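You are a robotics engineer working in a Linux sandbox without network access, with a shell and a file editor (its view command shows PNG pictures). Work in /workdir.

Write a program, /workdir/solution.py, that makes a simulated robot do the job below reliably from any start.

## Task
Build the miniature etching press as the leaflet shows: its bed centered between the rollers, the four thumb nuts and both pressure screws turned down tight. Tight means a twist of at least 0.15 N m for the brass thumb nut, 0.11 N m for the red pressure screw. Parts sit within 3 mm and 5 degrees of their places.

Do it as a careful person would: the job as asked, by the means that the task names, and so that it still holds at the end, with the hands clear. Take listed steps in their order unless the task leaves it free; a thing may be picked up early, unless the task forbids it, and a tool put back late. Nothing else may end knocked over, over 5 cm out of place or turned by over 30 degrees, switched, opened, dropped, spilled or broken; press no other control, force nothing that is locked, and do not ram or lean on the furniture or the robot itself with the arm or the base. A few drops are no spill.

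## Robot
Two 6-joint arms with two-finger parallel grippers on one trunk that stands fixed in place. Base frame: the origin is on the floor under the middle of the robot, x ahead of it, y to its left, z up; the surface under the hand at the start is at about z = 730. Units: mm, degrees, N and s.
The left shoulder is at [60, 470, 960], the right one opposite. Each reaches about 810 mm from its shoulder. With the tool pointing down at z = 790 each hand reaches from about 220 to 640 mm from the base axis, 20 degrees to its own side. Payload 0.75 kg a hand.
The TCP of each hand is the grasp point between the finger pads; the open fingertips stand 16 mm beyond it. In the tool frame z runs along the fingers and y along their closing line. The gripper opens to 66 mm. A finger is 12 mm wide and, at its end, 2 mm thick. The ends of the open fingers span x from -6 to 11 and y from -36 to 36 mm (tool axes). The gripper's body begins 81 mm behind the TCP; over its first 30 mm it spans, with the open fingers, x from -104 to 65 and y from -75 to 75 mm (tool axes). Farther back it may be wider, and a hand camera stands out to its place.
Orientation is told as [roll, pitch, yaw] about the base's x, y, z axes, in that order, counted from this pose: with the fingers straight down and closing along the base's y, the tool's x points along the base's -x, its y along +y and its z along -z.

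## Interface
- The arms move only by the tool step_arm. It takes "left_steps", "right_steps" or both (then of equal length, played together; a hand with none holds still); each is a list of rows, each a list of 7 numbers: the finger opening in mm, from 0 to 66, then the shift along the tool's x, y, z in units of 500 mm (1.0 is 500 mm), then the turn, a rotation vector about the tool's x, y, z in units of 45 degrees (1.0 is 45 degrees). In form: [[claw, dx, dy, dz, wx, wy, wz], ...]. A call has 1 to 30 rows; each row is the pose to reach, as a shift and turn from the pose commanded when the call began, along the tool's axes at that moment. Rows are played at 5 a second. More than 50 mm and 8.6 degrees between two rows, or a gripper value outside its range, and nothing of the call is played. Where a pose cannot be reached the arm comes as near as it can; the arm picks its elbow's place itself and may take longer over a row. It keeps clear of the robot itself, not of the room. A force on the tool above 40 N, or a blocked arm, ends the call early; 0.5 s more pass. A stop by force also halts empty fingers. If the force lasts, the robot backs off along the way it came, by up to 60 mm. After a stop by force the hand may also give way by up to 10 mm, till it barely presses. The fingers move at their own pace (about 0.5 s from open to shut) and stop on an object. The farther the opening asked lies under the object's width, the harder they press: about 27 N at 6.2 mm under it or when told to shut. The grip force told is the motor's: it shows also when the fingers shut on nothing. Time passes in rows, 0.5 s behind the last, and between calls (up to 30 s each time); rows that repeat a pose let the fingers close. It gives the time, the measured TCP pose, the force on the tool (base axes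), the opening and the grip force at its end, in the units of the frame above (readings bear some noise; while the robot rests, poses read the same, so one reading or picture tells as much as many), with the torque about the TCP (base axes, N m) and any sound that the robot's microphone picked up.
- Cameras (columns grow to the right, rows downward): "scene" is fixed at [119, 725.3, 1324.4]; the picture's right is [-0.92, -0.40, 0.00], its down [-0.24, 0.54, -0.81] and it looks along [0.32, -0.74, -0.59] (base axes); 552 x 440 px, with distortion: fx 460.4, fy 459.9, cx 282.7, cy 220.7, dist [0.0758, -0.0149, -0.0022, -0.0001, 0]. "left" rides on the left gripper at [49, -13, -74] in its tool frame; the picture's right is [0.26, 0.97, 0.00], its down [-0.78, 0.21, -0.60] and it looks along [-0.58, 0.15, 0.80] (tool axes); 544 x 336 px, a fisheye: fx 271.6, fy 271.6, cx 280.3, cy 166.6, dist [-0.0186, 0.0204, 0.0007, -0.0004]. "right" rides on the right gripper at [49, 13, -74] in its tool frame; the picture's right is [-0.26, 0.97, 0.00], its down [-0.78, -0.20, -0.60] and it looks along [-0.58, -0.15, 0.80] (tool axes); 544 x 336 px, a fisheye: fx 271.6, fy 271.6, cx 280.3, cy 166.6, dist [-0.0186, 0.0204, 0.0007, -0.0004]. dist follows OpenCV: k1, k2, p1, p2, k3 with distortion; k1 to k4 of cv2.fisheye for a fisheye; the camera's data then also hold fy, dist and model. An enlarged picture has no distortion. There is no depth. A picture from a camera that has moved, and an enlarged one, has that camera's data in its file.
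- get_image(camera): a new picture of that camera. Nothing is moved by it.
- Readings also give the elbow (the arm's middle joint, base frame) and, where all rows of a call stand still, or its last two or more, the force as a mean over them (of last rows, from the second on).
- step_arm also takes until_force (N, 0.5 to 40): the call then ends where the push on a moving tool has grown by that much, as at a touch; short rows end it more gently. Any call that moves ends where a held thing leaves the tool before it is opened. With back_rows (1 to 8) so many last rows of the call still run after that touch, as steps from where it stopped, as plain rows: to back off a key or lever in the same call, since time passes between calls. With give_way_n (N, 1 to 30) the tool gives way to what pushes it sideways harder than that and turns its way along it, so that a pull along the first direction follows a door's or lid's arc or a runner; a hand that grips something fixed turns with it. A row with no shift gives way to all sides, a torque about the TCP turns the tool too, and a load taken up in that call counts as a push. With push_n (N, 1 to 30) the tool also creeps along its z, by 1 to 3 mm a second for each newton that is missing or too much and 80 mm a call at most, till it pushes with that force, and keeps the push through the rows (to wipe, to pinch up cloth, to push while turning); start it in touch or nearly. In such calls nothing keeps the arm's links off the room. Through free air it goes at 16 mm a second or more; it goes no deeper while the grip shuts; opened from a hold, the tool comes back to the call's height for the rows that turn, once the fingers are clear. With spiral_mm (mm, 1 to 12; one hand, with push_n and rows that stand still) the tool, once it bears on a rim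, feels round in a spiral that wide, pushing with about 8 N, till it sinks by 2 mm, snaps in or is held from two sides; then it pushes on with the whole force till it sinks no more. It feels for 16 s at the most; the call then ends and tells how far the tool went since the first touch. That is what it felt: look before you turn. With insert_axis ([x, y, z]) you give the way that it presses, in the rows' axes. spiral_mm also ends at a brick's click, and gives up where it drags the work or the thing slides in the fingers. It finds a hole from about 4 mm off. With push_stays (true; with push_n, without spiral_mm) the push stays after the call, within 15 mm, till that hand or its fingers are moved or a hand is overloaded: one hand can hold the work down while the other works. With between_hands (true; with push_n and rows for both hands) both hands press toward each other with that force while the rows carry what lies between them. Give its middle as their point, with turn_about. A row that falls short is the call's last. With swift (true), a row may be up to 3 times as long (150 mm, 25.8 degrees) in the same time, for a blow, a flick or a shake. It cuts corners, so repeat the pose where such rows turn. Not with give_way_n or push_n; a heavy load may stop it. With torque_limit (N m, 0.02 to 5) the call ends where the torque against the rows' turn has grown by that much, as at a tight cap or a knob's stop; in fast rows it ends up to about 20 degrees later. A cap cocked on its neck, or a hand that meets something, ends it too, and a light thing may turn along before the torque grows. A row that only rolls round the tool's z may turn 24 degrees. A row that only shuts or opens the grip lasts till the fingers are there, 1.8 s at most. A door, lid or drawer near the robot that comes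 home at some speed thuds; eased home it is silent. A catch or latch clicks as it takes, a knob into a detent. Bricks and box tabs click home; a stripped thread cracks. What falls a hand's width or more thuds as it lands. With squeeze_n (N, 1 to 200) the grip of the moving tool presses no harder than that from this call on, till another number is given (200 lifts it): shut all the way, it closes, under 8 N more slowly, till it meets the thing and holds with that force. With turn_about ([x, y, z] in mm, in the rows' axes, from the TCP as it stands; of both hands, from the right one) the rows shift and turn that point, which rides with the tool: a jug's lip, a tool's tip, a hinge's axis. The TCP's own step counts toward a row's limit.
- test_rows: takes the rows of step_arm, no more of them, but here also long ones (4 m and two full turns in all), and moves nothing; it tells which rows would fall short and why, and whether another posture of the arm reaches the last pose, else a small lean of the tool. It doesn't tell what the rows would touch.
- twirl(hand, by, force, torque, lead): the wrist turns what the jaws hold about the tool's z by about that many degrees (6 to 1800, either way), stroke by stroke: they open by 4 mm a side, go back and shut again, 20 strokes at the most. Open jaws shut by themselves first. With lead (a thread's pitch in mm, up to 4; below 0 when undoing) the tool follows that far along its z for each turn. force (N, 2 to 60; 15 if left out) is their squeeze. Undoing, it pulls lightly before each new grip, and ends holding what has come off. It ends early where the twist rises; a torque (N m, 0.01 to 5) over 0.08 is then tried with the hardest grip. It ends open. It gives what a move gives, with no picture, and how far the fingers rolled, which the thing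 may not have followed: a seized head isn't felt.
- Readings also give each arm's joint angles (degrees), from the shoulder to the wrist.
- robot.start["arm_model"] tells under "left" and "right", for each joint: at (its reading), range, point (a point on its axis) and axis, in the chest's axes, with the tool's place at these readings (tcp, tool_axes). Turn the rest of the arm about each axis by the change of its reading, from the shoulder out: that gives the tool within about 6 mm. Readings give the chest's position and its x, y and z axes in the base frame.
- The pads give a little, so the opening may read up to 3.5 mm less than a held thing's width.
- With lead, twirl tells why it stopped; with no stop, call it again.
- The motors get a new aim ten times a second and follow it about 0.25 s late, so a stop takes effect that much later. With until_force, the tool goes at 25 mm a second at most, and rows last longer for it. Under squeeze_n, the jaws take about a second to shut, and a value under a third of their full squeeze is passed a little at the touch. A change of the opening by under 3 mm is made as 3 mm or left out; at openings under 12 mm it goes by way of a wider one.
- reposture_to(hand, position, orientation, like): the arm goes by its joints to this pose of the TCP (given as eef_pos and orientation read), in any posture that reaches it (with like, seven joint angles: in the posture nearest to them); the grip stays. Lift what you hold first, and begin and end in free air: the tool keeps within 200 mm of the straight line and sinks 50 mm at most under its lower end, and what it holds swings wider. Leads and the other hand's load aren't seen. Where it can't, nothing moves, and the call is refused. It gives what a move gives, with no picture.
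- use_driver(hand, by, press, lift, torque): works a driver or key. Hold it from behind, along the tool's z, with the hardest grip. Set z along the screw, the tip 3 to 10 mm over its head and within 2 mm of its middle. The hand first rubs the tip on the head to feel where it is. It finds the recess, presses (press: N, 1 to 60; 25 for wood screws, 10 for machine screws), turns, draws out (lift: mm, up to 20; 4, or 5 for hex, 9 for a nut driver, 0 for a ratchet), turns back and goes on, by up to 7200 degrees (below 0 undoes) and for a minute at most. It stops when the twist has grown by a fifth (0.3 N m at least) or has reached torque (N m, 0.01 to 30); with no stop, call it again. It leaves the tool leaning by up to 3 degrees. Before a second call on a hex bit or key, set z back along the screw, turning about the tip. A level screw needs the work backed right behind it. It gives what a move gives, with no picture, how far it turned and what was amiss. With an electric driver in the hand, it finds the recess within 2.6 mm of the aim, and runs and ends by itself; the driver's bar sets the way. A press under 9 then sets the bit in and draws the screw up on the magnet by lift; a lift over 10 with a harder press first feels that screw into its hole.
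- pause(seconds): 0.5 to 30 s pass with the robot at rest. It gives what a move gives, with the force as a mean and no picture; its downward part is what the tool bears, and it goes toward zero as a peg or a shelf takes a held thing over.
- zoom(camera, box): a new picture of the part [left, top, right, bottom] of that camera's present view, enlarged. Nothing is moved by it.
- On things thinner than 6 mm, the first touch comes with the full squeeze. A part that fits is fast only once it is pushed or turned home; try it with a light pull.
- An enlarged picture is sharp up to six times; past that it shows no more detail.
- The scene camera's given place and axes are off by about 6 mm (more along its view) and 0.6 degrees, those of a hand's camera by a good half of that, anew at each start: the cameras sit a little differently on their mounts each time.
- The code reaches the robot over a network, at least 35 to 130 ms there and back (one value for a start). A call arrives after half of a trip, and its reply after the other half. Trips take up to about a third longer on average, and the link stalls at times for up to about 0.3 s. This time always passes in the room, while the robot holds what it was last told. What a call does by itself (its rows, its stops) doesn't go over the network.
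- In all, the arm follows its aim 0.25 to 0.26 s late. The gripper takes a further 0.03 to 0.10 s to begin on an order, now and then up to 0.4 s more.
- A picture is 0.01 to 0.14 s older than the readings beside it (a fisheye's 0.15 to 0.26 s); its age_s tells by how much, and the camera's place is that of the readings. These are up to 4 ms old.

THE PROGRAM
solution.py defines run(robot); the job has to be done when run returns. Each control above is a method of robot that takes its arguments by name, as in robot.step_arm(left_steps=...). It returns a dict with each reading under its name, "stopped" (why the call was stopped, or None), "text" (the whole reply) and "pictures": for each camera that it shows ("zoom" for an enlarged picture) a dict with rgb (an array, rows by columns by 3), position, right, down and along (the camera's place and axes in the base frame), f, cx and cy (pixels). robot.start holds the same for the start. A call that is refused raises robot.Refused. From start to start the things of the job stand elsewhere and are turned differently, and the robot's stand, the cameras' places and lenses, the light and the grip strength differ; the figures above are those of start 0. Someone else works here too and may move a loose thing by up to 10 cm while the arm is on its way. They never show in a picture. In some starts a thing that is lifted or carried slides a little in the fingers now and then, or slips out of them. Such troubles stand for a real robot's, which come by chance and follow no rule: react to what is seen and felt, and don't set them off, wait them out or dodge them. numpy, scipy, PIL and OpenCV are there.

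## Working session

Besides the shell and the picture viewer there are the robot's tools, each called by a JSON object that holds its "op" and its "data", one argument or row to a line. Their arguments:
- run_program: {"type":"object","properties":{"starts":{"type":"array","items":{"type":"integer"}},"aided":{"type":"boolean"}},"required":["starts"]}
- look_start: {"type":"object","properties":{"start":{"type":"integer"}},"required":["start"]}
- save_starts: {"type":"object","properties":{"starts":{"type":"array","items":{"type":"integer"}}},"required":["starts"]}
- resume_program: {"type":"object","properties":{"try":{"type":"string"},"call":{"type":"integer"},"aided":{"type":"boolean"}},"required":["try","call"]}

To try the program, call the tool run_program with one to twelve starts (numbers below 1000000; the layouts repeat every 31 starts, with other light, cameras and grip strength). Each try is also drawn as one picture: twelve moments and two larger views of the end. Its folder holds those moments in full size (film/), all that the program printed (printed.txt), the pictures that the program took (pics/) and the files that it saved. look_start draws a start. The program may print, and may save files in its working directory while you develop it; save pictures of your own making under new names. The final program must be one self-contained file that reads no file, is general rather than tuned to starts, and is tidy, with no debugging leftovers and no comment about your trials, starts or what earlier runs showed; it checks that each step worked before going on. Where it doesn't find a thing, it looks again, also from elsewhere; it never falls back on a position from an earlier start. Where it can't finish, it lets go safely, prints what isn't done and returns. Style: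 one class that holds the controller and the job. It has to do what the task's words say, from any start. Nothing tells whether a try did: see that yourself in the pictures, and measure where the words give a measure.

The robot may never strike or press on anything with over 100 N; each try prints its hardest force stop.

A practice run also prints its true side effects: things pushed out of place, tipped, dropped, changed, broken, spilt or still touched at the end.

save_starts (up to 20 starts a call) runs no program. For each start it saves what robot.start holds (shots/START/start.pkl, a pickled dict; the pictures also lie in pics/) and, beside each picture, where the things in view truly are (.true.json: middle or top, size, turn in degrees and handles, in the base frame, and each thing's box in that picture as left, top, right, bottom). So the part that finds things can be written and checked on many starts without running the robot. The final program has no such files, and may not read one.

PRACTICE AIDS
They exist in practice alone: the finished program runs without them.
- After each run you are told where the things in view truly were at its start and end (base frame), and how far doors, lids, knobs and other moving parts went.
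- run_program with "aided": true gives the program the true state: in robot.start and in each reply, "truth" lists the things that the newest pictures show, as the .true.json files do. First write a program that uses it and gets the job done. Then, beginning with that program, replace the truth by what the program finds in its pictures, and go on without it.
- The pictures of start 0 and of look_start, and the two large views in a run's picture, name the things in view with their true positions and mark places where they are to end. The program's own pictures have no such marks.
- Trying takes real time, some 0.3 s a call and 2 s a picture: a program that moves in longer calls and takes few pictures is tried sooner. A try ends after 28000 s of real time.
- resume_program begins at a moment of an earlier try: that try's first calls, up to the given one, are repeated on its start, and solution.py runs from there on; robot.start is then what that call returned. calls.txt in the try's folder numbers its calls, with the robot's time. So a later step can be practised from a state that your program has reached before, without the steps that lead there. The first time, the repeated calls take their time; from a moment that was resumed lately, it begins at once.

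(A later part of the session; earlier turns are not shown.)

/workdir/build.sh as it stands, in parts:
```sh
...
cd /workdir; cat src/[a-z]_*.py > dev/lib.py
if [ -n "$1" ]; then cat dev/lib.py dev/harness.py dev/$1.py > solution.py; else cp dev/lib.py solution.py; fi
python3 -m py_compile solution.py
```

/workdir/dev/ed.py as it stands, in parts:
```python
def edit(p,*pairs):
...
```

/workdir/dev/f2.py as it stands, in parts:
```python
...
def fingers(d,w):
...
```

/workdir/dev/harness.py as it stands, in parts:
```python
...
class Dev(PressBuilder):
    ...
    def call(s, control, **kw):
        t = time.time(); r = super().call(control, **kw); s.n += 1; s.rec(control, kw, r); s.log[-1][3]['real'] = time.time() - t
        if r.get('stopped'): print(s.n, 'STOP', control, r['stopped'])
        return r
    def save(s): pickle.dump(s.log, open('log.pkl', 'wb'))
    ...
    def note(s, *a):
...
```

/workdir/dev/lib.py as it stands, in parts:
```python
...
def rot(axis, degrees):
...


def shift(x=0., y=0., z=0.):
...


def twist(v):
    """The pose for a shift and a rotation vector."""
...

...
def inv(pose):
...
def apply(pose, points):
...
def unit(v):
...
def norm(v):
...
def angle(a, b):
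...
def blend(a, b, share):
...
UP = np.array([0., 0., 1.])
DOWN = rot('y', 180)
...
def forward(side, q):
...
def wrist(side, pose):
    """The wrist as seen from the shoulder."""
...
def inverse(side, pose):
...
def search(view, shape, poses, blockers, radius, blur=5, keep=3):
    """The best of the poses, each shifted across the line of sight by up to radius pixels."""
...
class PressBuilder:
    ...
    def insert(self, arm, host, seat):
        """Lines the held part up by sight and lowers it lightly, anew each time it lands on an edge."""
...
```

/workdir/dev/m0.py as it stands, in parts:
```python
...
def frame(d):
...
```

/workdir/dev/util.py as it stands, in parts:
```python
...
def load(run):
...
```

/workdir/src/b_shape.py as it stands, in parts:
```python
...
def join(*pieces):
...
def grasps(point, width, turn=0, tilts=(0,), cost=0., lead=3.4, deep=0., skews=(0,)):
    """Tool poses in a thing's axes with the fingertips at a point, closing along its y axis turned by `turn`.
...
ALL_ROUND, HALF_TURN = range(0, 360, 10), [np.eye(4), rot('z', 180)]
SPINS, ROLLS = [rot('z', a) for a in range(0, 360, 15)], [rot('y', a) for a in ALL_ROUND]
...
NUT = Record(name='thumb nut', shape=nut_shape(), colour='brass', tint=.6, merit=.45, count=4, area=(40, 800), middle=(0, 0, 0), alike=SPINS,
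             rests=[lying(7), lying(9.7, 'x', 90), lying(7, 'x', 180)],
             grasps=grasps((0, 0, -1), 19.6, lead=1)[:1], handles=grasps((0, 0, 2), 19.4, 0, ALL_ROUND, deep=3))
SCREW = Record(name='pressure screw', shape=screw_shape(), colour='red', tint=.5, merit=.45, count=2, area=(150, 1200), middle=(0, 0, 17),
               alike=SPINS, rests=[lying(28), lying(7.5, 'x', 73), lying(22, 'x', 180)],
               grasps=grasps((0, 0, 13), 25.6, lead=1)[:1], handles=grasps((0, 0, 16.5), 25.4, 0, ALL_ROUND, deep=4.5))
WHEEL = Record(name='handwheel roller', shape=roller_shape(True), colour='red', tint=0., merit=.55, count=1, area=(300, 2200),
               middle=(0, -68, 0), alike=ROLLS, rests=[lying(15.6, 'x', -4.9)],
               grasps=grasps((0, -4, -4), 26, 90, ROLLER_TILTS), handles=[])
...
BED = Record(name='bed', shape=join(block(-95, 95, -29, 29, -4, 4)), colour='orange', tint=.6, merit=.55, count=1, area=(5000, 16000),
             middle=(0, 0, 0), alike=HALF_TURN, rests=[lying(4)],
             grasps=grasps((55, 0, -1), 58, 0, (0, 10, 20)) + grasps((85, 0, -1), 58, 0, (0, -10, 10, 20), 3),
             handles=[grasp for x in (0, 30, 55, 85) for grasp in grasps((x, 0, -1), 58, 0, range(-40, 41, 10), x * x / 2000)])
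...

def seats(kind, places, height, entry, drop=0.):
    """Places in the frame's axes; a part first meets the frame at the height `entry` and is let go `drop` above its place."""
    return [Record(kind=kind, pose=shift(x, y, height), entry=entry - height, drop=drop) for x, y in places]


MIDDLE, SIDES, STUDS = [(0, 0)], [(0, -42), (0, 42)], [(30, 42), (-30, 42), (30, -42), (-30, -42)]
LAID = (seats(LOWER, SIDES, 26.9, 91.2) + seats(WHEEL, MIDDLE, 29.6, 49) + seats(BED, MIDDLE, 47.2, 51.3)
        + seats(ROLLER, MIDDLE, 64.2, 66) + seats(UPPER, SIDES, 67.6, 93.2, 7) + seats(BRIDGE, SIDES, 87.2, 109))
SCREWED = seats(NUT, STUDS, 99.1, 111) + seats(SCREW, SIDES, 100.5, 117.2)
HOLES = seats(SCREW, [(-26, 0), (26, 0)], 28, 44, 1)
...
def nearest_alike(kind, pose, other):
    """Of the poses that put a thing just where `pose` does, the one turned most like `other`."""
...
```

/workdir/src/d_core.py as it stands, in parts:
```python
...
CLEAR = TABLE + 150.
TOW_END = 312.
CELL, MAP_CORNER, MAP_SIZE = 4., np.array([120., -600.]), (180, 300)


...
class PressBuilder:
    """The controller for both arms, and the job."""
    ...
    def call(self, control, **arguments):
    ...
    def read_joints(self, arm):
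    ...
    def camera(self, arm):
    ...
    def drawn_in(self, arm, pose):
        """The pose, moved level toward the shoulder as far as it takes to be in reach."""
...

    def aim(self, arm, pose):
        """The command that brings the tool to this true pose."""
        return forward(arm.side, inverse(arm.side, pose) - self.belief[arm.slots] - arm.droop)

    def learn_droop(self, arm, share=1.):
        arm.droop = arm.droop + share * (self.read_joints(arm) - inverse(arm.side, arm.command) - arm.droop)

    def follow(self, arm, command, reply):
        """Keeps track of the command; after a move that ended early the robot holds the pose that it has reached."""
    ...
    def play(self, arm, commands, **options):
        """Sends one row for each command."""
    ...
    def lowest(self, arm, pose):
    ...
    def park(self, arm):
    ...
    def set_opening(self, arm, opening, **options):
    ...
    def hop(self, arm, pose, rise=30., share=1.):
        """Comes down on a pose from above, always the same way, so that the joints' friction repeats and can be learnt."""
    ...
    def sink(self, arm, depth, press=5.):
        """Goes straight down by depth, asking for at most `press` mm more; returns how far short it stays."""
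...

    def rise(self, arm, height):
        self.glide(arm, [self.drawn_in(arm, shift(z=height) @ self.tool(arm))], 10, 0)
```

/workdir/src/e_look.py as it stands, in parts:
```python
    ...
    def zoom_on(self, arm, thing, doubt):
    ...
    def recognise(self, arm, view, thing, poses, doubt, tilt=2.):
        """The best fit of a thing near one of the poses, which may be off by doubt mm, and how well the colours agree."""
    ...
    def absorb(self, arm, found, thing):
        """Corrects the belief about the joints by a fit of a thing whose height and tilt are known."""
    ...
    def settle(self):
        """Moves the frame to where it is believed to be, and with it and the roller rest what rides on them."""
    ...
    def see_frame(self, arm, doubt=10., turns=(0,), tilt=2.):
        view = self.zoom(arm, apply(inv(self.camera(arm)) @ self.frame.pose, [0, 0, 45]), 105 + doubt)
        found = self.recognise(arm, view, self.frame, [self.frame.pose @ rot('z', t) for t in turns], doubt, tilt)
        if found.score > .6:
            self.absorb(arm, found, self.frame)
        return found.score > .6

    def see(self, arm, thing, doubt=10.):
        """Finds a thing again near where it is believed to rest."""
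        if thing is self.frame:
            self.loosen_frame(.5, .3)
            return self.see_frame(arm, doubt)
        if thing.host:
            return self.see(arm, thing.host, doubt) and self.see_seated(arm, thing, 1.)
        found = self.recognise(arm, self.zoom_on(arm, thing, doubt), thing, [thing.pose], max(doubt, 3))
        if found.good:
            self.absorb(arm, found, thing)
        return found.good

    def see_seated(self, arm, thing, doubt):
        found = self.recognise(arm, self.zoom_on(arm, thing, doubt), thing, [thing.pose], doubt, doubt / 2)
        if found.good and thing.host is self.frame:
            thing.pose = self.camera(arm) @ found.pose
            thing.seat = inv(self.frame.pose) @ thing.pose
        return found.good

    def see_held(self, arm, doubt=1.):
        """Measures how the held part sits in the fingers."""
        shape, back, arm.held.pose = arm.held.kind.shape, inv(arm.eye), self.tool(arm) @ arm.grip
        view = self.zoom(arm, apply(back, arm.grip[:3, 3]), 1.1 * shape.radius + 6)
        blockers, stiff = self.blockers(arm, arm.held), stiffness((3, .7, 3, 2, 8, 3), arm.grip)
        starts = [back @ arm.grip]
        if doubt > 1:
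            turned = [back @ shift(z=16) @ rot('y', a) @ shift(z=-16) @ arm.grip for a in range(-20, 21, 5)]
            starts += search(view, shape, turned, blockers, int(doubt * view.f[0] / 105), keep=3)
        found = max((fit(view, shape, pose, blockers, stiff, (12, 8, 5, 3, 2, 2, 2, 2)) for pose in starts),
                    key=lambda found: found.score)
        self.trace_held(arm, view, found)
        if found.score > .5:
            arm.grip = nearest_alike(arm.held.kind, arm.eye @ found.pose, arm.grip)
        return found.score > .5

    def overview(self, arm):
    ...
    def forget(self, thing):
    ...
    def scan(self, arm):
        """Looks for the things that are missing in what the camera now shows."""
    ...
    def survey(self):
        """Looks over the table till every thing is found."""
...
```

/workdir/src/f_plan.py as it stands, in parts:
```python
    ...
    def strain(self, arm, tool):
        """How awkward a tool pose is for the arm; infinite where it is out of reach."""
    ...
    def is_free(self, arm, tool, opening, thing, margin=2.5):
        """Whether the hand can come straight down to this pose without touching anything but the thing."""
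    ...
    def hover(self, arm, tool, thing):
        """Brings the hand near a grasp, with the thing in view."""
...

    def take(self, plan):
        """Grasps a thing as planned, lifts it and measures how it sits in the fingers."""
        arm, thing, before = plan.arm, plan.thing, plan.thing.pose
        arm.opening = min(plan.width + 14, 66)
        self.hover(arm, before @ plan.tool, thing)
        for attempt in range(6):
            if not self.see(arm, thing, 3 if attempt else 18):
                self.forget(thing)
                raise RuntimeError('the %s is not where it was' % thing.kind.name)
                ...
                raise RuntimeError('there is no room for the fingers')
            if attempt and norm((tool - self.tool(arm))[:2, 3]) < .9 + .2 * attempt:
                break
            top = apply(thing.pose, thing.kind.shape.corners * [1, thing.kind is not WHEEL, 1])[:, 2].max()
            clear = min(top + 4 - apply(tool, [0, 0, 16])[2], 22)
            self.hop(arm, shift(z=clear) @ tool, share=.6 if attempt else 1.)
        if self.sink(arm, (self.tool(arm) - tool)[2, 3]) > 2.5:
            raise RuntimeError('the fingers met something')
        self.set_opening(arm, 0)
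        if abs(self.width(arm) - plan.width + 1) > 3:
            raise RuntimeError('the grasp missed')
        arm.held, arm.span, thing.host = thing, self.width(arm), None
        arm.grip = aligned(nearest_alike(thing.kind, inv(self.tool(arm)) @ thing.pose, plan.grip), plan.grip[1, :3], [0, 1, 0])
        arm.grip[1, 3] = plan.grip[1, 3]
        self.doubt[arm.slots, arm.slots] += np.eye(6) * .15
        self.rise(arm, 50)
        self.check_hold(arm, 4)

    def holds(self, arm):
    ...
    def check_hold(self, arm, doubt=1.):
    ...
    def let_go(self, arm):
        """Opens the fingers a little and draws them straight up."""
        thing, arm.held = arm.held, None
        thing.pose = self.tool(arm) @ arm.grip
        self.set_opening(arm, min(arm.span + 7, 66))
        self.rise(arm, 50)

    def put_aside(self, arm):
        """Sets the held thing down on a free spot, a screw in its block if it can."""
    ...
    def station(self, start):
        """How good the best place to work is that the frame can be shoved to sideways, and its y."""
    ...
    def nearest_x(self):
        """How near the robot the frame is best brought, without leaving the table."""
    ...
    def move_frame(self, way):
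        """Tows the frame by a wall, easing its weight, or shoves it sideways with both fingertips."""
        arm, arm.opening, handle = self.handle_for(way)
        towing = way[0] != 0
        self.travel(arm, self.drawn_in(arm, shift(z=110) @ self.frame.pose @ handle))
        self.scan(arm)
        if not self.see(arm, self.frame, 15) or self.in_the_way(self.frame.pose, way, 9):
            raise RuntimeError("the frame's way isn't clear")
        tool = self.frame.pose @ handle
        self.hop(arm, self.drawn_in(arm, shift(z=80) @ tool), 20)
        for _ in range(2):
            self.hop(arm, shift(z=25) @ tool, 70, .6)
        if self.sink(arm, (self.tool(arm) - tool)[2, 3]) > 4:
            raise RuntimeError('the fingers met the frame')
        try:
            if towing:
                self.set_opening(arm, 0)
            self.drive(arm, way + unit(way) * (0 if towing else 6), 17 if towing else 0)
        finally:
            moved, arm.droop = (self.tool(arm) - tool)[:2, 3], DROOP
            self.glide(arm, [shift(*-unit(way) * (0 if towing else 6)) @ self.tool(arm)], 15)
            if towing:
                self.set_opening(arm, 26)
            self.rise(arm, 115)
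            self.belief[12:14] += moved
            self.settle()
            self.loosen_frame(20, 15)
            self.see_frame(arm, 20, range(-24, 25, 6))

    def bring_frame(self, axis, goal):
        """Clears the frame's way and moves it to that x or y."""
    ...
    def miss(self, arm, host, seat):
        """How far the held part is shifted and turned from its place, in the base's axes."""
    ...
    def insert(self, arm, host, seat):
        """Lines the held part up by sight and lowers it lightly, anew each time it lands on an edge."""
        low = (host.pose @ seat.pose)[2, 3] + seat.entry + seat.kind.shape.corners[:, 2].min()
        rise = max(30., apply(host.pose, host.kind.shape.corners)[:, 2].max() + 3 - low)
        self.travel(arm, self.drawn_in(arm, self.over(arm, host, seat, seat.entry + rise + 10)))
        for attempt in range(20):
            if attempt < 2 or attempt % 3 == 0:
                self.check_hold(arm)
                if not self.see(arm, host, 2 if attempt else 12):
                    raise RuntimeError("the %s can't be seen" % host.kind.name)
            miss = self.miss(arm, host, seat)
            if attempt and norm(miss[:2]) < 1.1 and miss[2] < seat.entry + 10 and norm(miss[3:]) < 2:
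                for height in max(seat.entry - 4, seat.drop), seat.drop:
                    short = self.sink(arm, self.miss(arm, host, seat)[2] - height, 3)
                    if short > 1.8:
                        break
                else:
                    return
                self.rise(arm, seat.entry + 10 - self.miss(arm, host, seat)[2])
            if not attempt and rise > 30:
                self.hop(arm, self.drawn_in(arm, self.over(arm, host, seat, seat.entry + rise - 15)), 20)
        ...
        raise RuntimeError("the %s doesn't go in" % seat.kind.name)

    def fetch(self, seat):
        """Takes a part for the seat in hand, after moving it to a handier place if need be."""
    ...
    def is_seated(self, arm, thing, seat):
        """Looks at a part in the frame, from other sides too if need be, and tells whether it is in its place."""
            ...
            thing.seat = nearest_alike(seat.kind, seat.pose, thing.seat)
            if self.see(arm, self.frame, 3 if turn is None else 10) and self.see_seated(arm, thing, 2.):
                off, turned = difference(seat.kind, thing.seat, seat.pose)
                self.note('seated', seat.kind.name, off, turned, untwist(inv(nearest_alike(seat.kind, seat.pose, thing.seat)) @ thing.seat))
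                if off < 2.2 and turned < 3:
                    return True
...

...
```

```bash
cd /workdir; cat > dev/rises.py <<'E'
import sys,glob; sys.path.insert(0,'/workdir/dev')
exec(open('/workdir/dev/lib.py').read())
from util import load
np.set_printoptions(precision=2,suppress=True,linewidth=200)
def pose(d,h):
    p=shift(*d[h+'_eef_pos']); p[:3,:3]=Rotation.from_euler('xyz',d[h+'_orientation'],degrees=True).as_matrix(); return p@DOWN
for run in sys.argv[1:]:
    L=[e for e in load(run) if 'left_eef_pos' in e[3]]
    for a,b in zip(L,L[1:]):
        kw=b[2]
        for h,sd in(('left',1),('right',-1)):
            if h+'_steps' in kw:
                r=np.array(kw[h+'_steps'])
                if -75<r[-1,3]*500<-35 and len(r)<9 and a[4]['arms'][h]['command'] is not None and len(a[2].get(h+'_steps',[]))==1:
                    p,q=pose(a[3],h),pose(b[3],h); c0=b[4]['arms'][h]['command']; c1=c0@twist(r[-1,1:]*[500,500,500,45,45,45])
                    out=unit([*wrist(sd,p)[:2],0]); d=(q-p)[:3,3]
                    print(b[0],h,'op %.0f'%r[0,0],'r %.0f'%norm(wrist(sd,p)),'moved out,tan,z',np.array([d@out,d@np.cross(UP,out),d[2]]),'droop before',inverse(sd,p)-inverse(sd,c0),'after',inverse(sd,q)-inverse(sd,c1),'dq',inverse(sd,q)-inverse(sd,p))
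E
python3 dev/rises.py 028 027_start5 027_start0
```

```text
258 right op 0 r 541 moved out,tan,z [-9.61 -0.57 23.7 ] droop before [ 0.34  0.71 -0.01  0.06  0.33 -0.42] after [ 0.26  2.89  1.19 -0.03  0.    0.34] dq [-0.09 -2.49 -0.29  0.36  5.51 -0.37]
273 right op 32 r 555 moved out,tan,z [-6.46 -1.22 31.7 ] droop before [ 0.31  0.6   0.52  0.33  0.05 -0.28] after [0.31 2.43 0.86 0.12 0.16 0.35] dq [-0.07 -2.69 -1.17  0.18  5.94 -0.26]
289 left op 0 r 558 moved out,tan,z [-4.14 -0.12 33.  ] droop before [-0.34  0.7   0.71 -0.06  0.31 -0.01] after [-0.34  2.3   1.06  0.01 -0.36 -0.42] dq [ 0.   -3.23 -0.16 -0.04  4.69  0.01]
304 left op 64 r 549 moved out,tan,z [-6.74 -2.15 32.4 ] droop before [-0.29  0.57 -0.22 -0.18  0.67  0.16] after [-0.13  2.34  0.75 -0.1  -0.12 -0.1 ] dq [ 0.19 -2.65 -1.25 -0.05  5.86  0.44]
327 right op 0 r 547 moved out,tan,z [-9.93  0.01 20.4 ] droop before [ 0.28  0.65  0.27  0.09  0.17 -0.08] after [ 0.24  2.94  1.24 -0.01  0.14  0.1 ] dq [-0.04 -2.53  0.02  0.13  5.46 -0.14]
342 right op 32 r 546 moved out,tan,z [-6.34 -0.32 31.8 ] droop before [ 0.21  0.67  0.39 -0.   -0.09  0.2 ] after [ 0.19  2.15  1.18 -0.13  0.02  0.  ] dq [-0.05 -2.32 -2.13 -0.39  6.55  0.59]
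375 left op 0 r 263 moved out,tan,z [-6.02  0.27 44.4 ] droop before [-0.33  0.11  0.32 -0.2  -0.05 -0.15] after [-0.27  1.13  0.7  -0.06  0.15 -0.06] dq [-0.04 -9.25 -0.68  0.01 11.5   0.04]
393 left op 25 r 540 moved out,tan,z [-5.27 -2.12 30.1 ] droop before [-0.27  0.52  0.38 -0.07  0.09 -0.02] after [-0.1   2.34  0.81  0.13 -0.06  0.  ] dq [ 0.23 -1.61 -3.   -0.02  6.89  0.26]
407 left op 0 r 382 moved out,tan,z [-5.54  0.24 39.1 ] droop before [-0.24  0.4   0.27 -0.    0.12 -0.06] after [-0.31  1.73  0.82  0.06  0.06 -0.15] dq [-0.08 -5.6  -0.5   0.14  7.68 -0.1 ]
424 left op 25 r 468 moved out,tan,z [-6.98 -3.29 34.8 ] droop before [-0.45  0.6  -0.04  0.28  0.17 -0.58] after [-0.02  1.81  1.11  0.21 -0.22 -0.2 ] dq [ 0.4  -3.24 -1.86 -0.03  7.15  0.38]
440 left op 0 r 411 moved out,tan,z [-5.11 -0.32 38.2 ] droop before [-0.29  0.33  0.63 -0.08  0.05 -0.17] after [-0.18  1.78  1.15 -0.23 -0.46  0.13] dq [ 0.08 -5.29 -0.06 -0.05  6.68  0.18]
456 left op 22 r 534 moved out,tan,z [-5.84 -2.18 30.9 ] droop before [-0.29 -0.23  0.68  0.08 -0.07 -0.41] after [-0.15  2.06  1.18  0.01 -0.15 -0.18] dq [ 0.28 -1.73 -3.02 -0.08  7.09  0.15]
470 left op 0 r 529 moved out,tan,z [-5.85 -0.08 32.4 ] droop before [-0.34  0.38  1.06  0.15 -0.14 -0.35] after [-0.32  1.97  1.56  0.08 -0.6  -0.17] dq [ 0.03 -3.49 -0.03 -0.05  5.15  0.13]
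488 left op 22 r 467 moved out,tan,z [-5.23 -0.91 35.3 ] droop before [-0.35 -0.01 -0.13  0.31  0.75 -0.51] after [-0.26  1.78  0.98  0.16 -0.09 -0.39] dq [ 0.1  -2.99 -2.43  0.06  7.34  0.03]
506 right op 0 r 451 moved out,tan,z [-5.37  0.4  38.1 ] droop before [ 0.32  0.48  0.63 -0.1   0.1   0.21] after [ 0.32  1.78  1.03 -0.07 -0.22  0.17] dq [-0.03 -4.7  -0.25 -0.01  6.36 -0.09]
516 right op 25 r 444 moved out,tan,z [-5.81  0.12 39.3 ] droop before [ 0.2   0.2   0.53  0.01  0.36 -0.05] after [ 0.18  1.59  0.98 -0.02  0.03 -0.12] dq [-0.01 -5.02 -0.12 -0.28  6.55  0.07]
530 right op 0 r 517 moved out,tan,z [-4.34 -0.4  34.8 ] droop before [ 0.27  0.53  0.66 -0.    0.11  0.26] after [ 0.18  2.43  0.48  0.02  0.31 -0.  ] dq [-0.05 -3.38 -0.91 -0.14  6.   -0.04]
541 right op 25 r 350 moved out,tan,z [-3.7  -0.23 42.1 ] droop before [ 0.27 -0.48  0.6   0.1   0.94  0.09] after [ 0.16  1.57  0.64 -0.25  0.08 -0.02] dq [-0.06 -6.65 -0.46 -0.47  8.23  0.26]
156 left op 0 r 345 moved out,tan,z [-4.22  0.45 42.2 ] droop before [-0.1   0.24  0.53  0.07  0.11  0.19] after [-0.5   1.61  0.55  0.02  0.2  -0.14] dq [-0.06 -6.72 -0.5   0.07  8.75  0.02]
174 left op 25 r 532 moved out,tan,z [-4.95 -2.74 30.1 ] droop before [-0.2   0.21  0.77 -0.22 -0.55  0.36] after [-0.04  2.3   0.79  0.04 -0.69 -0.19] dq [ 0.26 -2.73 -1.01  0.04  5.53  0.05]
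189 left op 0 r 572 moved out,tan,z [-4.64 -0.4  28.1 ] droop before [-0.32  0.74  0.81 -0.18  0.17  0.18] after [-0.29  2.56  0.99 -0.14  0.32 -0.13] dq [ 0.02 -3.17  0.08 -0.79  4.88  0.78]
200 left op 34 r 475 moved out,tan,z [-2.25 -1.06 39.  ] droop before [-0.25 -0.08  0.88 -0.47  0.54  0.55] after [-0.24  1.87  0.94 -0.02 -0.35 -0.53] dq [-0.01 -4.6   0.05 -1.18  4.89  2.56]
214 left op 0 r 462 moved out,tan,z [-5.1   0.05 36.  ] droop before [-0.29  0.38  0.83 -0.03  0.09 -0.14] after [-0.35  1.99  0.96  0.02 -0.21 -0.17] dq [ 0.02 -4.34 -0.25 -0.02  6.19  0.09]
232 left op 26 r 461 moved out,tan,z [-7.7  -1.55 35.9 ] droop before [-0.25  0.49 -0.11 -0.04 -0.01 -0.05] after [-0.23  1.96  0.58  0.29  0.18 -0.21] dq [ 0.14 -4.23 -0.44  0.11  6.78  0.11]
252 right op 0 r 540 moved out,tan,z [-10.16  -0.77  24.5 ] droop before [ 0.31  0.41  0.52  0.14 -0.19 -0.36] after [ 0.23  2.84  1.03 -0.02  0.32  0.36] dq [-0.09 -2.49 -0.49  0.33  5.99 -0.39]
111 left op 0 r 577 moved out,tan,z [-6.39  0.36 28.6 ] droop before [-0.25  0.66  0.5   0.04 -0.2  -0.34] after [-0.25  2.62  0.72  0.07  0.4  -0.09] dq [ 0.01 -2.55 -0.8   0.14  5.52 -0.03]
122 left op 34 r 330 moved out,tan,z [-3.04  1.72 41.4 ] droop before [-0.14 -0.5   0.69  0.28  0.88 -0.48] after [-0.15  1.68  0.72 -0.01 -0.07  0.12] dq [ 0.02 -7.   -0.5   0.69  8.64 -0.59]
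172 left op 0 r 371 moved out,tan,z [-4.08  0.54 41.4 ] droop before [-0.04  0.35  0.73 -0.49  0.12  0.56] after [-0.05  1.55  0.93 -0.03 -0.11  0.08] dq [ 0.05 -6.27 -0.2   0.45  7.59 -0.47]
194 left op 25 r 556 moved out,tan,z [-7.67 -3.72 29.2 ] droop before [-0.23  0.8  -0.   -0.05  0.1  -0.31] after [ 0.15  2.22  1.04  0.17 -0.28 -0.01] dq [ 0.39 -2.84 -0.26  0.15  5.27  0.05]
215 left op 0 r 575 moved out,tan,z [-4.78  0.16 29.5 ] droop before [-0.25  0.48  0.71 -0.02 -0.25  0.07] after [-0.21  2.58  0.52 -0.03  0.27 -0.44] dq [ 0.06 -2.44 -1.22 -0.13  5.56 -0.07]
225 left op 34 r 319 moved out,tan,z [-2.95  2.54 43.5 ] droop before [-0.09 -0.55  0.91 -0.02  0.45 -0.16] after [-0.1   1.49  0.81  0.14  0.06 -0.07] dq [-0.01 -7.53 -0.7   0.94  9.47 -0.67]
239 left op 0 r 357 moved out,tan,z [-4.02  1.76 41.2 ] droop before [-0.18  0.37  0.61  0.08  0.13 -0.15] after [-0.07  1.52  0.99  0.08 -0.45 -0.15] dq [ 0.06 -6.55 -0.06  0.07  7.53 -0.23]
257 left op 25 r 476 moved out,tan,z [-6.12 -2.48 35.3 ] droop before [-0.19  0.65  0.24 -0.17  0.16 -0.28] after [ 0.09  1.71  1.01  0.13 -0.78 -0.07] dq [ 0.32 -4.25  0.01  0.28  5.6  -0.04]
282 right op 0 r 558 moved out,tan,z [-10.12  -0.4   22.5 ] droop before [ 0.16  0.37  0.56  0.1  -0.28  0.07] after [ 0.23  2.89  1.22 -0.15  0.11  0.42] dq [-0.02 -2.02 -0.78  0.09  5.99 -0.19]
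```

```bash
cd /workdir; grep -l torque_limit runs/*/solution.py; for r in 029 030; do echo == $r; sed -n '/^def roll/,$p;/^def run/,$p' runs/${r}_start5/solution.py | uniq | tail -50; grep -h REP runs/${r}_start5/notes.txt | cut -c1-160; done
```

```text
== 029
        return f
    def hop(s, arm, pose, *a, **k):
        super().hop(arm, pose, *a, **k)
        s.note(s.n, 'hop err', (s.tool(arm) - pose)[:3, 3], untwist(inv(pose) @ s.tool(arm))[3:], 'droop', arm.droop)
    def sink(s, arm, depth, *a):
        p = s.tool(arm); r = super().sink(arm, depth, *a)
        s.note(s.n, 'sink %.1f short %.1f' % (depth, r), 'moved', (s.tool(arm) - p)[:3, 3], 'F', s.reading[arm.name + '_ft_force']); return r
    def take(s, plan):
        s.note(s.n, '-- take', plan.arm.name, plan.thing.kind.name, plan.thing.pose[:3, 3], 'cost %.1f' % plan.cost, 'tilt %.0f' % angle(-(plan.thing.pose @ plan.tool)[:3, 2], UP), 't', s.reading['t']); super().take(plan)
    def put_aside(s, arm):
        s.note(s.n, '-- aside', arm.held.kind.name); super().put_aside(arm); s.note(s.n, 'put at', arm.goal[:3, 3])
    def move_frame(s, way):
        s.note(s.n, '-- move frame', way); super().move_frame(way); s.note(s.n, 'frame at', s.belief[12:])
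    def insert(s, arm, host, seat):
        s.note(s.n, '-- insert', arm.name, seat.kind.name, seat.pose[:3, 3], 't', s.reading['t']); super().insert(arm, host, seat); s.note(s.n, 'inserted', s.miss(arm, host, seat))
    def mark(s, name):
        state = {k: v for k, v in s.__dict__.items() if k not in ('robot', 'log', 'reading')}
        class Pk(pickle.Pickler):
            def persistent_id(self, o): return IDS.get(id(o))
        with open('state_%d.pkl' % s.n, 'wb') as f: Pk(f).dump(state)
        s.note(s.n, '==== MARK', name, 't', s.reading['t'])
    def restore(s, path):
        class Un(pickle.Unpickler):
            def persistent_load(self, k): return NAMED[k]
        s.__dict__.update(Un(open(path, 'rb')).load()); s.log = []
NAMED = {k.name: k for k in KINDS}; NAMED.update({'seat%d' % i: t for i, t in enumerate(LAID + SCREWED + HOLES)}); IDS = {id(v): k for k, v in NAMED.items()}
def txt(r): return ' '.join(l for l in r['text'].split('\n') if not l.startswith(('left_','right_','t:','chest')))[:400]
def run(robot):
    s=Dev(robot,'028_start5/state_490')
    try:
        seat=SCREWED[3]
        arm=s.fetch(seat); thing=arm.held; host=s.frame
        s.travel(arm, s.drawn_in(arm, s.over(arm, host, seat, seat.entry + 40)))
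        for attempt in range(12):
            if attempt<2 or attempt%3==0:
                s.check_hold(arm); s.see(arm,host,2 if attempt else 12)
            miss=s.miss(arm,host,seat)
            if attempt and norm(miss[:2])<.8: break
            s.hop(arm,s.over(arm,host,seat,seat.entry+3),30,.5 if attempt else 1.)
        s.mark('above')
        print('miss',s.miss(arm,host,seat),'grip',untwist(arm.grip)[:3])
        for k in range(6):
            s.play(arm,[shift(z=-2)@arm.command]); print('down',s.miss(arm,host,seat),s.reading['right_ft_force'])
        s.mark('on')
        s.see_held(arm); s.see(arm,host,2); print('miss',s.miss(arm,host,seat))
        for k in range(3):
            r=s.call('twirl',hand='right',by=360,lead=1.); print(txt(r)); print(r['t'],'miss',s.miss(arm,host,seat),r['right_ft_force'],r['right_moment'],r['right_gripper_width'],r['right_joint angles'])
            v=s.zoom(arm,apply(inv(arm.eye),arm.grip[:3,3]),25)
    except RuntimeError as e: print('gave up',e)
    finally: s.save()
== 030
    def hop(s, arm, pose, *a, **k):
        super().hop(arm, pose, *a, **k)
        s.note(s.n, 'hop err', (s.tool(arm) - pose)[:3, 3], untwist(inv(pose) @ s.tool(arm))[3:], 'droop', arm.droop)
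    def sink(s, arm, depth, *a):
        p = s.tool(arm); r = super().sink(arm, depth, *a)
        s.note(s.n, 'sink %.1f short %.1f' % (depth, r), 'moved', (s.tool(arm) - p)[:3, 3], 'F', s.reading[arm.name + '_ft_force']); return r
    def take(s, plan):
        s.note(s.n, '-- take', plan.arm.name, plan.thing.kind.name, plan.thing.pose[:3, 3], 'cost %.1f' % plan.cost, 'tilt %.0f' % angle(-(plan.thing.pose @ plan.tool)[:3, 2], UP), 't', s.reading['t']); super().take(plan)
    def put_aside(s, arm):
        s.note(s.n, '-- aside', arm.held.kind.name); super().put_aside(arm); s.note(s.n, 'put at', arm.goal[:3, 3])
    def move_frame(s, way):
        s.note(s.n, '-- move frame', way); super().move_frame(way); s.note(s.n, 'frame at', s.belief[12:])
    def insert(s, arm, host, seat):
        s.note(s.n, '-- insert', arm.name, seat.kind.name, seat.pose[:3, 3], 't', s.reading['t']); super().insert(arm, host, seat); s.note(s.n, 'inserted', s.miss(arm, host, seat))
    def mark(s, name):
        state = {k: v for k, v in s.__dict__.items() if k not in ('robot', 'log', 'reading')}
        class Pk(pickle.Pickler):
            def persistent_id(self, o): return IDS.get(id(o))
        with open('state_%d.pkl' % s.n, 'wb') as f: Pk(f).dump(state)
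        s.note(s.n, '==== MARK', name, 't', s.reading['t'])
    def restore(s, path):
        class Un(pickle.Unpickler):
            def persistent_load(self, k): return NAMED[k]
        s.__dict__.update(Un(open(path, 'rb')).load()); s.log = []
NAMED = {k.name: k for k in KINDS}; NAMED.update({'seat%d' % i: t for i, t in enumerate(LAID + SCREWED + HOLES)}); IDS = {id(v): k for k, v in NAMED.items()}
def txt(r): return ' '.join(l for l in r['text'].split('\n') if not l.startswith(('left_','right_','t:','chest')))[:400]
def roll(s,arm,deg,step=23.,**o):
    n=int(abs(deg)/step)+1
    rows=[[float(arm.opening),0,0,0,0,0,deg*(k+1)/n/45] for k in range(n)]
    r=s.call('step_arm',**{arm.name+'_steps':rows},**o); s.follow(arm,arm.command@rot('z',deg),r); return r
def run(robot):
    s=Dev(robot,'029_start5/state_517')
    try:
        seat=SCREWED[3]; arm=s.right; thing=arm.held; host=s.frame
        def rep(tag):
            R=s.reading; tip=apply(inv(host.pose@seat.pose)@s.tool(arm),[0,0,16])
            print('%-6s'%tag,'t %.0f'%R['t'],'tip',tip,'dq',s.read_joints(arm)-inverse(arm.side,arm.command),'q7 %.0f'%R['right_joint angles'][6],'F',R['right_ft_force'],'Mz',R['right_moment'][2],'w',R['right_gripper_width'],R['right_gripper_force'],R.get('sound') or '')
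        s.sink(arm,9,0); rep('sunk')
        roll(s,arm,140); rep('turned')
        arm.held=None; thing.host=host; thing.seat=shift(z=9)@seat.pose; s.settle()
        for k in range(7):
            s.set_opening(arm,32); rep('open')
            roll(s,arm,-300); rep('back')
            ok=s.see(arm,host,2),s.see_seated(arm,thing,3); print('   nut',ok,(thing.seat-seat.pose)[:3,3],angle(thing.seat[:3,2],UP))
            tip=apply(inv(host.pose@seat.pose)@s.tool(arm),[0,0,16]); dz=(thing.seat-seat.pose)[2,3]-1-tip[2]
            arm.opening=16; s.play(arm,[shift(z=np.clip(dz,-2,2))@arm.command]*3); rep('shut')
            roll(s,arm,300); rep('turned')
        s.set_opening(arm,32); s.mark('end')
    except RuntimeError as e: print('gave up',e)
    finally: s.save()
```

```bash
cd /workdir; grep -h "^seated" runs/02[5-8]*/notes.txt | cut -c1-150; grep -h "see frame\|NOT SEEN frame" runs/028*/notes.txt runs/03*/notes.txt | awk '{print $1,$2,$4,$5}' | tr '\n' ';' | cut -c1-2500
```

```text
seated lower bearing 0.5763945236269974 1.2283987825805993 [ 0.15 -0.53  0.17 -1.05  0.01  0.64]
seated lower bearing 0.1889962417954154 0.5335691343536937 [-0.18 -0.05  0.01  0.09 -0.12  0.51]
seated lower bearing 0.31745625409585637 0.371406949713862 [-0.31 -0.06  0.03  0.37 -0.07  0.  ]
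seated lower bearing 0.3213900685422282 0.09455095007200913 [ 0.16 -0.28  0.02  0.07  0.06  0.02]
seated lower bearing 0.41094229327749904 1.099832387542816 [ 0.08 -0.4   0.06 -0.75 -0.05  0.81]
seated lower bearing 0.28606005596768663 0.6367881962432799 [ 0.06 -0.28  0.03 -0.17  0.06 -0.61]
seated handwheel roller 0.1547339955530799 0.29475048005075494 [ 0.03 -0.11  0.11 -0.26 -0.    0.14]
seated bed 0.8494653449015642 0.3097959823138404 [-0.14  0.81 -0.2  -0.03  0.26 -0.17]
seated plain roller 1.0380046166792936 0.8699795330388612 [-0.83 -0.04 -0.62  0.54  0.   -0.68]
seated upper bearing 0.15902642369037312 0.602706948494089 [-0.01 -0.15 -0.06 -0.19  0.43 -0.37]
seated upper bearing 0.49412416045170443 0.5205616710042834 [ 0.08 -0.11  0.48 -0.29  0.39 -0.2 ]
seated bridge 0.830140534705673 0.43914096896967714 [ 0.64  0.06  0.53  0.29 -0.33 -0.02]
seated bridge 1.0012905363708484 0.5460561526058606 [ 0.81 -0.21  0.55  0.27 -0.39  0.27]
264 see s0.88 n291;268 see s0.80 n289;274 see s0.82 n417;295 see s0.86 n61;299 see s0.79 n145;305 see s0.85 n247;333 see s0.84 n131;337 see s0.84 n210;343 see s0.83 n233;381 see s0.80 n181;384 see s0.78 n227;388 see s0.79 n231;394 see s0.83 n272;413 see s0.82 n125;416 see s0.84 n157;420 see s0.84 n205;425 see s0.84 n194;446 see s0.86 n127;449 see s0.77 n107;457 see s0.83 n166;476 see s0.88 n48;479 see s0.81 n41;489 see s0.87 n76;546 see s0.80 n308;558 see s0.71 n458;567 see s0.80 n325;522 see s0.91 n48;528 NOT frame s0.87;534 see s0.88 n53;540 see s0.85 n70;546 see s0.84 n58;552 see s0.85 n68;558 NOT frame s0.89;583 see s0.82 n219;586 see s0.83 n197;
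```

```bash
cd /workdir; cat > /tmp/e.py <<'E'
exec(open('dev/ed.py').read())
edit('src/b_shape.py',
 ("SCREWED = seats(NUT, STUDS, 99.1, 111) + seats(SCREW, SIDES, 100.5, 117.2)","SCREWED = seats(NUT, STUDS, 99.1, 111, 6.3) + seats(SCREW, SIDES, 100.5, 117.2, 6.3)"),
 ("grasps=grasps((0, 0, -1), 19.6, lead=1)[:1], handles=grasps((0, 0, 2), 19.4, 0, ALL_ROUND, deep=3))","grasps=grasps((0, 0, -1), 19.6, lead=1)[:1], handles=grasps((0, 0, 2), 19.4, 0, ALL_ROUND, deep=3), tight=.15)"),
 ("handles=grasps((0, 0, 16.5), 25.4, 0, ALL_ROUND, deep=4.5))","handles=grasps((0, 0, 16.5), 25.4, 0, ALL_ROUND, deep=4.5), tight=.11)"))
edit('src/d_core.py',
 (('    def aim(self','    def learn_droop'),'''    def aim(self, arm, pose, droop=None):
        """The command that brings the tool to this true pose."""
        return forward(arm.side, inverse(arm.side, pose) - self.belief[arm.slots] - (arm.droop if droop is None else droop))

'''),
 (('    def rise(self',None),'''    def rise(self, arm, height):
        """Goes straight up; the first row takes up the joints' friction, which would else swing the fingers inward."""
        here = self.tool(arm)
        droop = np.array([0, norm(wrist(arm.side, here)) / 235, .95, 0, -.1, 0])
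        commands = [self.aim(arm, self.drawn_in(arm, shift(z=z) @ here), droop) for z in np.r_[0, 3, 7, np.arange(12, height, 10), height] if z <= height]
        self.play(arm, [blend(arm.command, commands[0], .5), *commands])

'''))
edit('src/e_look.py',
 ('''        if found.score > .6:
            self.absorb(arm, found, self.frame)
        return found.score > .6
''','''        seen = found.score > .6 and len(found.points) > 35
        if seen:
            self.absorb(arm, found, self.frame)
        return seen
'''),
 ('''            return self.see(arm, thing.host, doubt) and self.see_seated(arm, thing, 1.)
''','''            if self.see(arm, thing.host, doubt):
                return self.see_seated(arm, thing, 4. if thing.host is self.frame else 1.)
            return thing.host is self.frame and self.see_seated(arm, thing, 6.)
'''),
 (('    def see_seated','    def see_held'),'''    def see_seated(self, arm, thing, doubt):
        """Measures how a part lies on its host; a view that leaves its place open in some direction doesn't count."""
        view = self.zoom_on(arm, thing, doubt)
        found = max((self.recognise(arm, view, thing, [thing.pose], slack, slack / 2) for slack in {min(doubt, 2), doubt}),
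                    key=lambda found: found.good * found.score)
        seen = found.good and np.linalg.inv(found.information).diagonal()[:3].max() < 1.7
        if seen and thing.host is self.frame:
            thing.pose = self.camera(arm) @ found.pose
            thing.seat = inv(self.frame.pose) @ thing.pose
        return seen

'''),
 ('''        if found.score > .5:
            arm.grip = nearest_alike(arm.held.kind, arm.eye @ found.pose, arm.grip)
        return found.score > .5
''','''        seen = found.score > min(.5, arm.held.kind.merit - .05)
        if seen:
            arm.grip = nearest_alike(arm.held.kind, arm.eye @ found.pose, arm.grip)
        return seen
'''))
edit('src/f_plan.py',
 (('    def take(self','        self.set_opening(arm, 0)\n        if abs'),'''    def close_in(self, plan):
        """Brings the open fingers round a thing as planned, by sight."""
        arm, thing, before = plan.arm, plan.thing, plan.thing.pose
        arm.opening = min(plan.width + 14, 66)
        self.hover(arm, before @ plan.tool, thing)
        for attempt in range(6):
            if not self.see(arm, thing, 3 if attempt else 18):
                self.forget(thing)
                raise RuntimeError('the %s is not where it was' % thing.kind.name)
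            if not attempt:
                self.scan(arm)
            tool = nearest_alike(thing.kind, thing.pose, before) @ plan.tool
            if not self.is_free(arm, tool, arm.opening, thing, 1.):
                raise RuntimeError('there is no room for the fingers')
            if attempt and norm((tool - self.tool(arm))[:2, 3]) < .9 + .2 * attempt:
                break
            top = apply(thing.pose, thing.kind.shape.corners * [1, thing.kind is not WHEEL, 1])[:, 2].max()
            clear = min(top + 4 - apply(tool, [0, 0, 16])[2], 22)
            self.hop(arm, shift(z=clear) @ tool, share=.6 if attempt else 1.)
        if self.sink(arm, (self.tool(arm) - tool)[2, 3]) > 2.5:
            raise RuntimeError('the fingers met something')

    def take(self, plan):
        """Grasps a thing as planned, lifts it and measures how it sits in the fingers."""
        arm, thing = plan.arm, plan.thing
        self.close_in(plan)
'''),
 ("self.set_opening(arm, min(arm.span + 7, 66))\n        self.rise(arm, 50)","self.set_opening(arm, min(arm.span + 9, 66))\n        self.rise(arm, 40)"),
 ("        self.rise(arm, 50)\n        self.check_hold(arm, 4)","        self.rise(arm, 40)\n        self.check_hold(arm, 4)"),
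 ("self.rise(arm, seat.entry + 10 - self.miss(arm, host, seat)[2])","self.rise(arm, max(seat.entry + 6 - self.miss(arm, host, seat)[2], 0))"),
 ("            self.rise(arm, 115)","            self.rise(arm, 100)"),
 ("self.see_seated(arm, thing, 2.):","self.see_seated(arm, thing, 4.):"),
 ("if off < 2.2 and turned < 3:","if off < seat.slack and turned < 3.5:"),
)
edit('src/b_shape.py',
 ('''def seats(kind, places, height, entry, drop=0.):
    """Places in the frame's axes; a part first meets the frame at the height `entry` and is let go `drop` above its place."""
    return [Record(kind=kind, pose=shift(x, y, height), entry=entry - height, drop=drop) for x, y in places]
''','''def seats(kind, places, height, entry, drop=0., slack=2.4):
    """Places in the frame's axes. A part first meets the frame at the height `entry`, is lowered till `drop` above its
    place, and counts as seated when seen within `slack` of it."""
    return [Record(kind=kind, pose=shift(x, y, height), entry=entry - height, drop=drop, slack=slack) for x, y in places]
'''),
 ("seats(BED, MIDDLE, 47.2, 51.3)","seats(BED, MIDDLE, 47.2, 51.3, slack=1.8)"))
open('src/g_job.py','w').write('''
    # ------------------------------------------------------------ turning nuts and screws down

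    def roll(self, arm, degrees, pace=23., sinking=0., **options):
        """Sets the opening, then rolls the tool about its own axis; tells whether a rising twist ended that."""
        rows = [[float(arm.opening), 0, 0, sinking / 500, 0, 0, turn / 45] for turn in np.linspace(0, degrees, int(abs(degrees) / pace) + 2)]
        reply = self.call('step_arm', **{arm.name + '_steps': rows}, **options)
        try:
            self.follow(arm, arm.command @ shift(z=sinking) @ rot('z', degrees), reply)
        except RuntimeError:
            if not re.search('torque|twist', reply['stopped'] or ''):
                raise
        return bool(reply['stopped'])

    def roll_left(self, arm):
        """How far the wrist can still turn a thread down."""
        return STROKE / 2 + arm.side * self.read_joints(arm)[5]

    def reach_head(self, thing):
        plan = self.plan(thing, thing.kind.grasps, [(0., thing.pose)])
        if plan.cost == np.inf:
            raise RuntimeError('the %s is out of reach' % thing.kind.name)
        self.close_in(plan)
        return plan.arm

    def wind_back(self, arm, thing, lift=0.):
        """Opens the fingers, rolls back for the next stroke and sees that they still stand round the head."""
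        grasp = thing.kind.grasps[0]
        arm.opening = grasp.width + 13
        self.roll(arm, self.roll_left(arm) - STROKE, sinking=-lift)
        if self.see_seated(arm, thing, 3.):
            off = apply(inv(thing.pose) @ self.tool(arm), [0, 0, 16]) - apply(grasp.tool, [0, 0, 16])
            if norm(off[:2]) < 4 and -4 < off[2] < 4 and angle(-self.tool(arm)[:3, 2], UP) < 4:
                if off[2] > 1:
                    self.sink(arm, off[2], 0)
                return arm
        self.rise(arm, 40)
        return self.reach_head(thing)

    def turn_down(self, arm, thing, seat):
        """Turns a nut or screw with a light grip till it bears, then with a firm one till the twist is well over tight."""
        width, bears = thing.kind.grasps[0].width, False
        for _ in range(24):
            height, push = (thing.seat - seat.pose)[2, 3], 0.
            if bears and height < 3:
                arm.opening = width - 4 if thing.kind is SCREW else 0
                if self.roll(arm, 36, 3, torque_limit=1.4 * thing.kind.tight):
                    self.set_opening(arm, width + 13)
                    return arm
                bears = False
            elif self.roll_left(arm) > 40:
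                arm.opening, push = width - 4, 2.5 * (height > 4.5)
                bears = self.roll(arm, self.roll_left(arm), 23 if height > 3.5 else 10, push, torque_limit=.08)
            arm = self.wind_back(arm, thing, 0 if bears else push)
        raise RuntimeError("the %s doesn't come tight" % thing.kind.name)

    def sitter(self, seat):
        """The part that stands on this seat's thread, if any."""
        return next((thing for thing in self.things if thing.kind is seat.kind and thing.host is self.frame
                     and norm((thing.seat - seat.pose)[:2, 3]) < 4 and angle(thing.seat[:3, 2], UP) < 8), None)

    def screw_on(self, seat):
        """Sets a nut or screw on its thread, with the camera facing the frame, and turns it down tight."""
        thing = self.sitter(seat)
        if thing:
            arm = self.reach_head(thing)
        else:
            arm, place = self.fetch(seat), self.frame.pose @ seat.pose
            outward = (place - self.frame.pose)[:3, 3] * [1, 1, 0]
            arm.goal = min((place @ turn @ inv(arm.grip) for turn in SPINS),
                           key=lambda tool: self.strain(arm, tool) + angle(tool[:3, 0], outward) / 45) @ arm.grip
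            self.insert(arm, self.frame, seat)
            thing, arm.held = arm.held, None
            thing.host, thing.seat = self.frame, shift(z=seat.drop) @ seat.pose
            self.settle()
            if norm((self.tool(arm) - thing.pose)[:2, 3]) > 3 or angle(-self.tool(arm)[:3, 2], UP) > 3:
                arm = self.wind_back(arm, thing)
        arm = self.turn_down(arm, thing, seat)
        self.rise(arm, 40)
        thing.done = self.is_seated(arm, thing, seat)
        if not thing.done:
            raise RuntimeError("the %s isn't down in its place" % seat.kind.name)

    # ------------------------------------------------------------ the job

    def recover(self, arm):
        """Gets a hand up and clear after something went wrong; it keeps only a part that it still holds."""
        if arm.held and not self.holds(arm):
            arm.held.pose = self.tool(arm) @ arm.grip
            self.forget(arm.held)
            arm.held = None
        if not arm.held and arm.opening < self.width(arm) + 3:
            self.set_opening(arm, min(self.width(arm) + 8, 66))
        if self.lowest(arm, self.tool(arm)) < CLEAR:
            self.rise(arm, CLEAR - self.lowest(arm, self.tool(arm)))

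    def persist(self, step, *arguments, tries=6):
        """Does a step, anew from a safe state whenever it goes wrong, and halfway also with a fresh look at the table."""
        for attempt in range(tries):
            try:
                for arm in self.arms if attempt else ():
                    self.recover(arm)
                if attempt == 3 and self.frame and not any(arm.held for arm in self.arms):
                    self.things = [thing for thing in self.things if self.frame in (thing, thing.host)]
                    self.survey()
                return step(*arguments)
            except (RuntimeError, ValueError, self.robot.Refused) as error:
                trouble = self.failed(error)
        raise RuntimeError(trouble)

    def failed(self, error):
        return error

    def place_frame(self):
        """Brings the frame to where both hands reach it with the fingers straight down."""
        self.bring_frame(0, self.nearest_x())
        self.bring_frame(1, self.station(self.frame.pose)[1])

    def withdraw(self, arm):
        """Sets down what a hand still holds and takes it well away."""
        if arm.held:
            self.put_aside(arm)
        self.park(arm)

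    def build(self):
        """Does the steps in the leaflet's order, and tells what is left undone."""
        steps = [('find the frame', self.calibrate), ('find the parts', self.survey), ('bring the frame into reach', self.place_frame)]
        steps += [('put in a ' + seat.kind.name, self.lay, seat) for seat in LAID]
        steps += [('turn down a ' + seat.kind.name, self.screw_on, seat) for seat in SCREWED]
        try:
            while steps:
                self.persist(*steps[0][1:])
                steps.pop(0)
        except RuntimeError as error:
            print('Stopped: %s. Not done: %s.' % (error, '; '.join(step[0] for step in steps)))
        for arm in self.arms:
            try:
                self.recover(arm)
                self.persist(self.withdraw, arm, tries=3)
            except RuntimeError as error:
                print('The %s hand is not clear: %s.' % (arm.name, error))


def run(robot):
    PressBuilder(robot).build()
''')
edit('src/g_job.py',("if self.frame in (thing, thing.host)]","if thing is self.frame or thing.host is self.frame]"))
edit('src/d_core.py',("TOW_END = 312.\n","TOW_END = 312.\nSTROKE = 300.\n"))
edit('dev/harness.py',
 ("    def mark(s, name):",'''    def failed(s, error):
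        import traceback
        s.note(s.n, '!!!! FAILED', repr(error), 't', s.reading['t'], [f.name for f in traceback.extract_tb(error.__traceback__)][1:]); print(s.n, 'once more:', error); return error
    def persist(s, step, *a, **k):
        r = super().persist(step, *a, **k); s.mark(step.__name__ + ' ' + (a[0].kind.name if a and hasattr(a[0], 'kind') else '')); return r
    def roll(s, arm, deg, *a, **k):
        r = super().roll(arm, deg, *a, **k); R = s.reading; h = arm.name
        s.note(s.n, 'roll %.0f op %.0f' % (deg, arm.opening), a, k.get('torque_limit', ''), 't %.0f' % R['t'], 'tip', apply(inv(s.frame.pose) @ s.tool(arm), [0, 0, 16]), 'left %.0f' % s.roll_left(arm), 'F', R[h + '_ft_force'], 'Mz', R[h + '_moment'][2], 'w', R[h + '_gripper_width'], R[h + '_gripper_force'], R['stopped'] or '')
        return r
    def rise(s, arm, h):
        p = s.tool(arm); super().rise(arm, h); out = unit([*wrist(arm.side, p)[:2], 0]); d = (s.tool(arm) - p)[:3, 3]
        s.note(s.n, 'rise %.0f' % h, np.array([d @ out, d @ np.cross(UP, out), d[2]]))
    def see_seated(s, arm, thing, doubt):
        r = super().see_seated(arm, thing, doubt)
        if thing.host is s.frame: s.note(s.n, 'see_seated', r, thing.kind.name, thing.seat[:3, 3], 'tilt %.1f' % angle(thing.seat[:3, 2], UP))
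        return r
    def mark(s, name):'''),
 ("        if r.get('stopped'): print(s.n, 'STOP', control, r['stopped'])","""        if r.get('stopped') and 'torque_limit' not in kw: print(s.n, 'STOP', control, r['stopped']); s.note(s.n, 'STOP', r['stopped'])
        for l in r['text'].split('\\n'):
            if re.search('sound|heard|thud|crack|click', l): s.note(s.n, 'SOUND', l)"""))
open('dev/x15.py','w').write('''def run(robot):
    s=Dev(robot,'028_start5/state_490')
    try:
        for seat in SCREWED[3],SCREWED[2],SCREWED[4]:
            s.persist(s.screw_on,seat,tries=2)
    except RuntimeError as e: print('gave up',e)
    finally: s.save()
''')
open('dev/full.py','w').write('''def run(robot):
    s=Dev(robot)
    try: s.build()
    finally: s.save()
''')
E
python3 /tmp/e.py; grep -n "the job" src/*.py; tail -5 src/d_core.py; ./build.sh x15; tail -3 runs/028_start5/calls.txt; grep -n "^49[01]" runs/028_start5/calls.txt | cut -c1-150
```

```text
src/c_vis.py:153:    """A mask for each colour of the job, told from the table's own colour in this camera."""
src/d_core.py:2:# ---------------------------------------------------------------- the robot and the job
src/d_core.py:18:    """The controller for both arms, and the job."""
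src/g_job.py:84:    # ------------------------------------------------------------ the job
        here = self.tool(arm)
        droop = np.array([0, norm(wrist(arm.side, here)) / 235, .95, 0, -.1, 0])
        commands = [self.aim(arm, self.drawn_in(arm, shift(z=z) @ here), droop) for z in np.r_[0, 3, 7, np.arange(12, height, 10), height] if z <= height]
        self.play(arm, [blend(arm.command, commands[0], .5), *commands])

566 721.2 s get_image
567 721.4 s zoom
568 725.3 s step_arm
490:490 611.6 s zoom
491:491 612.8 s step_arm
```

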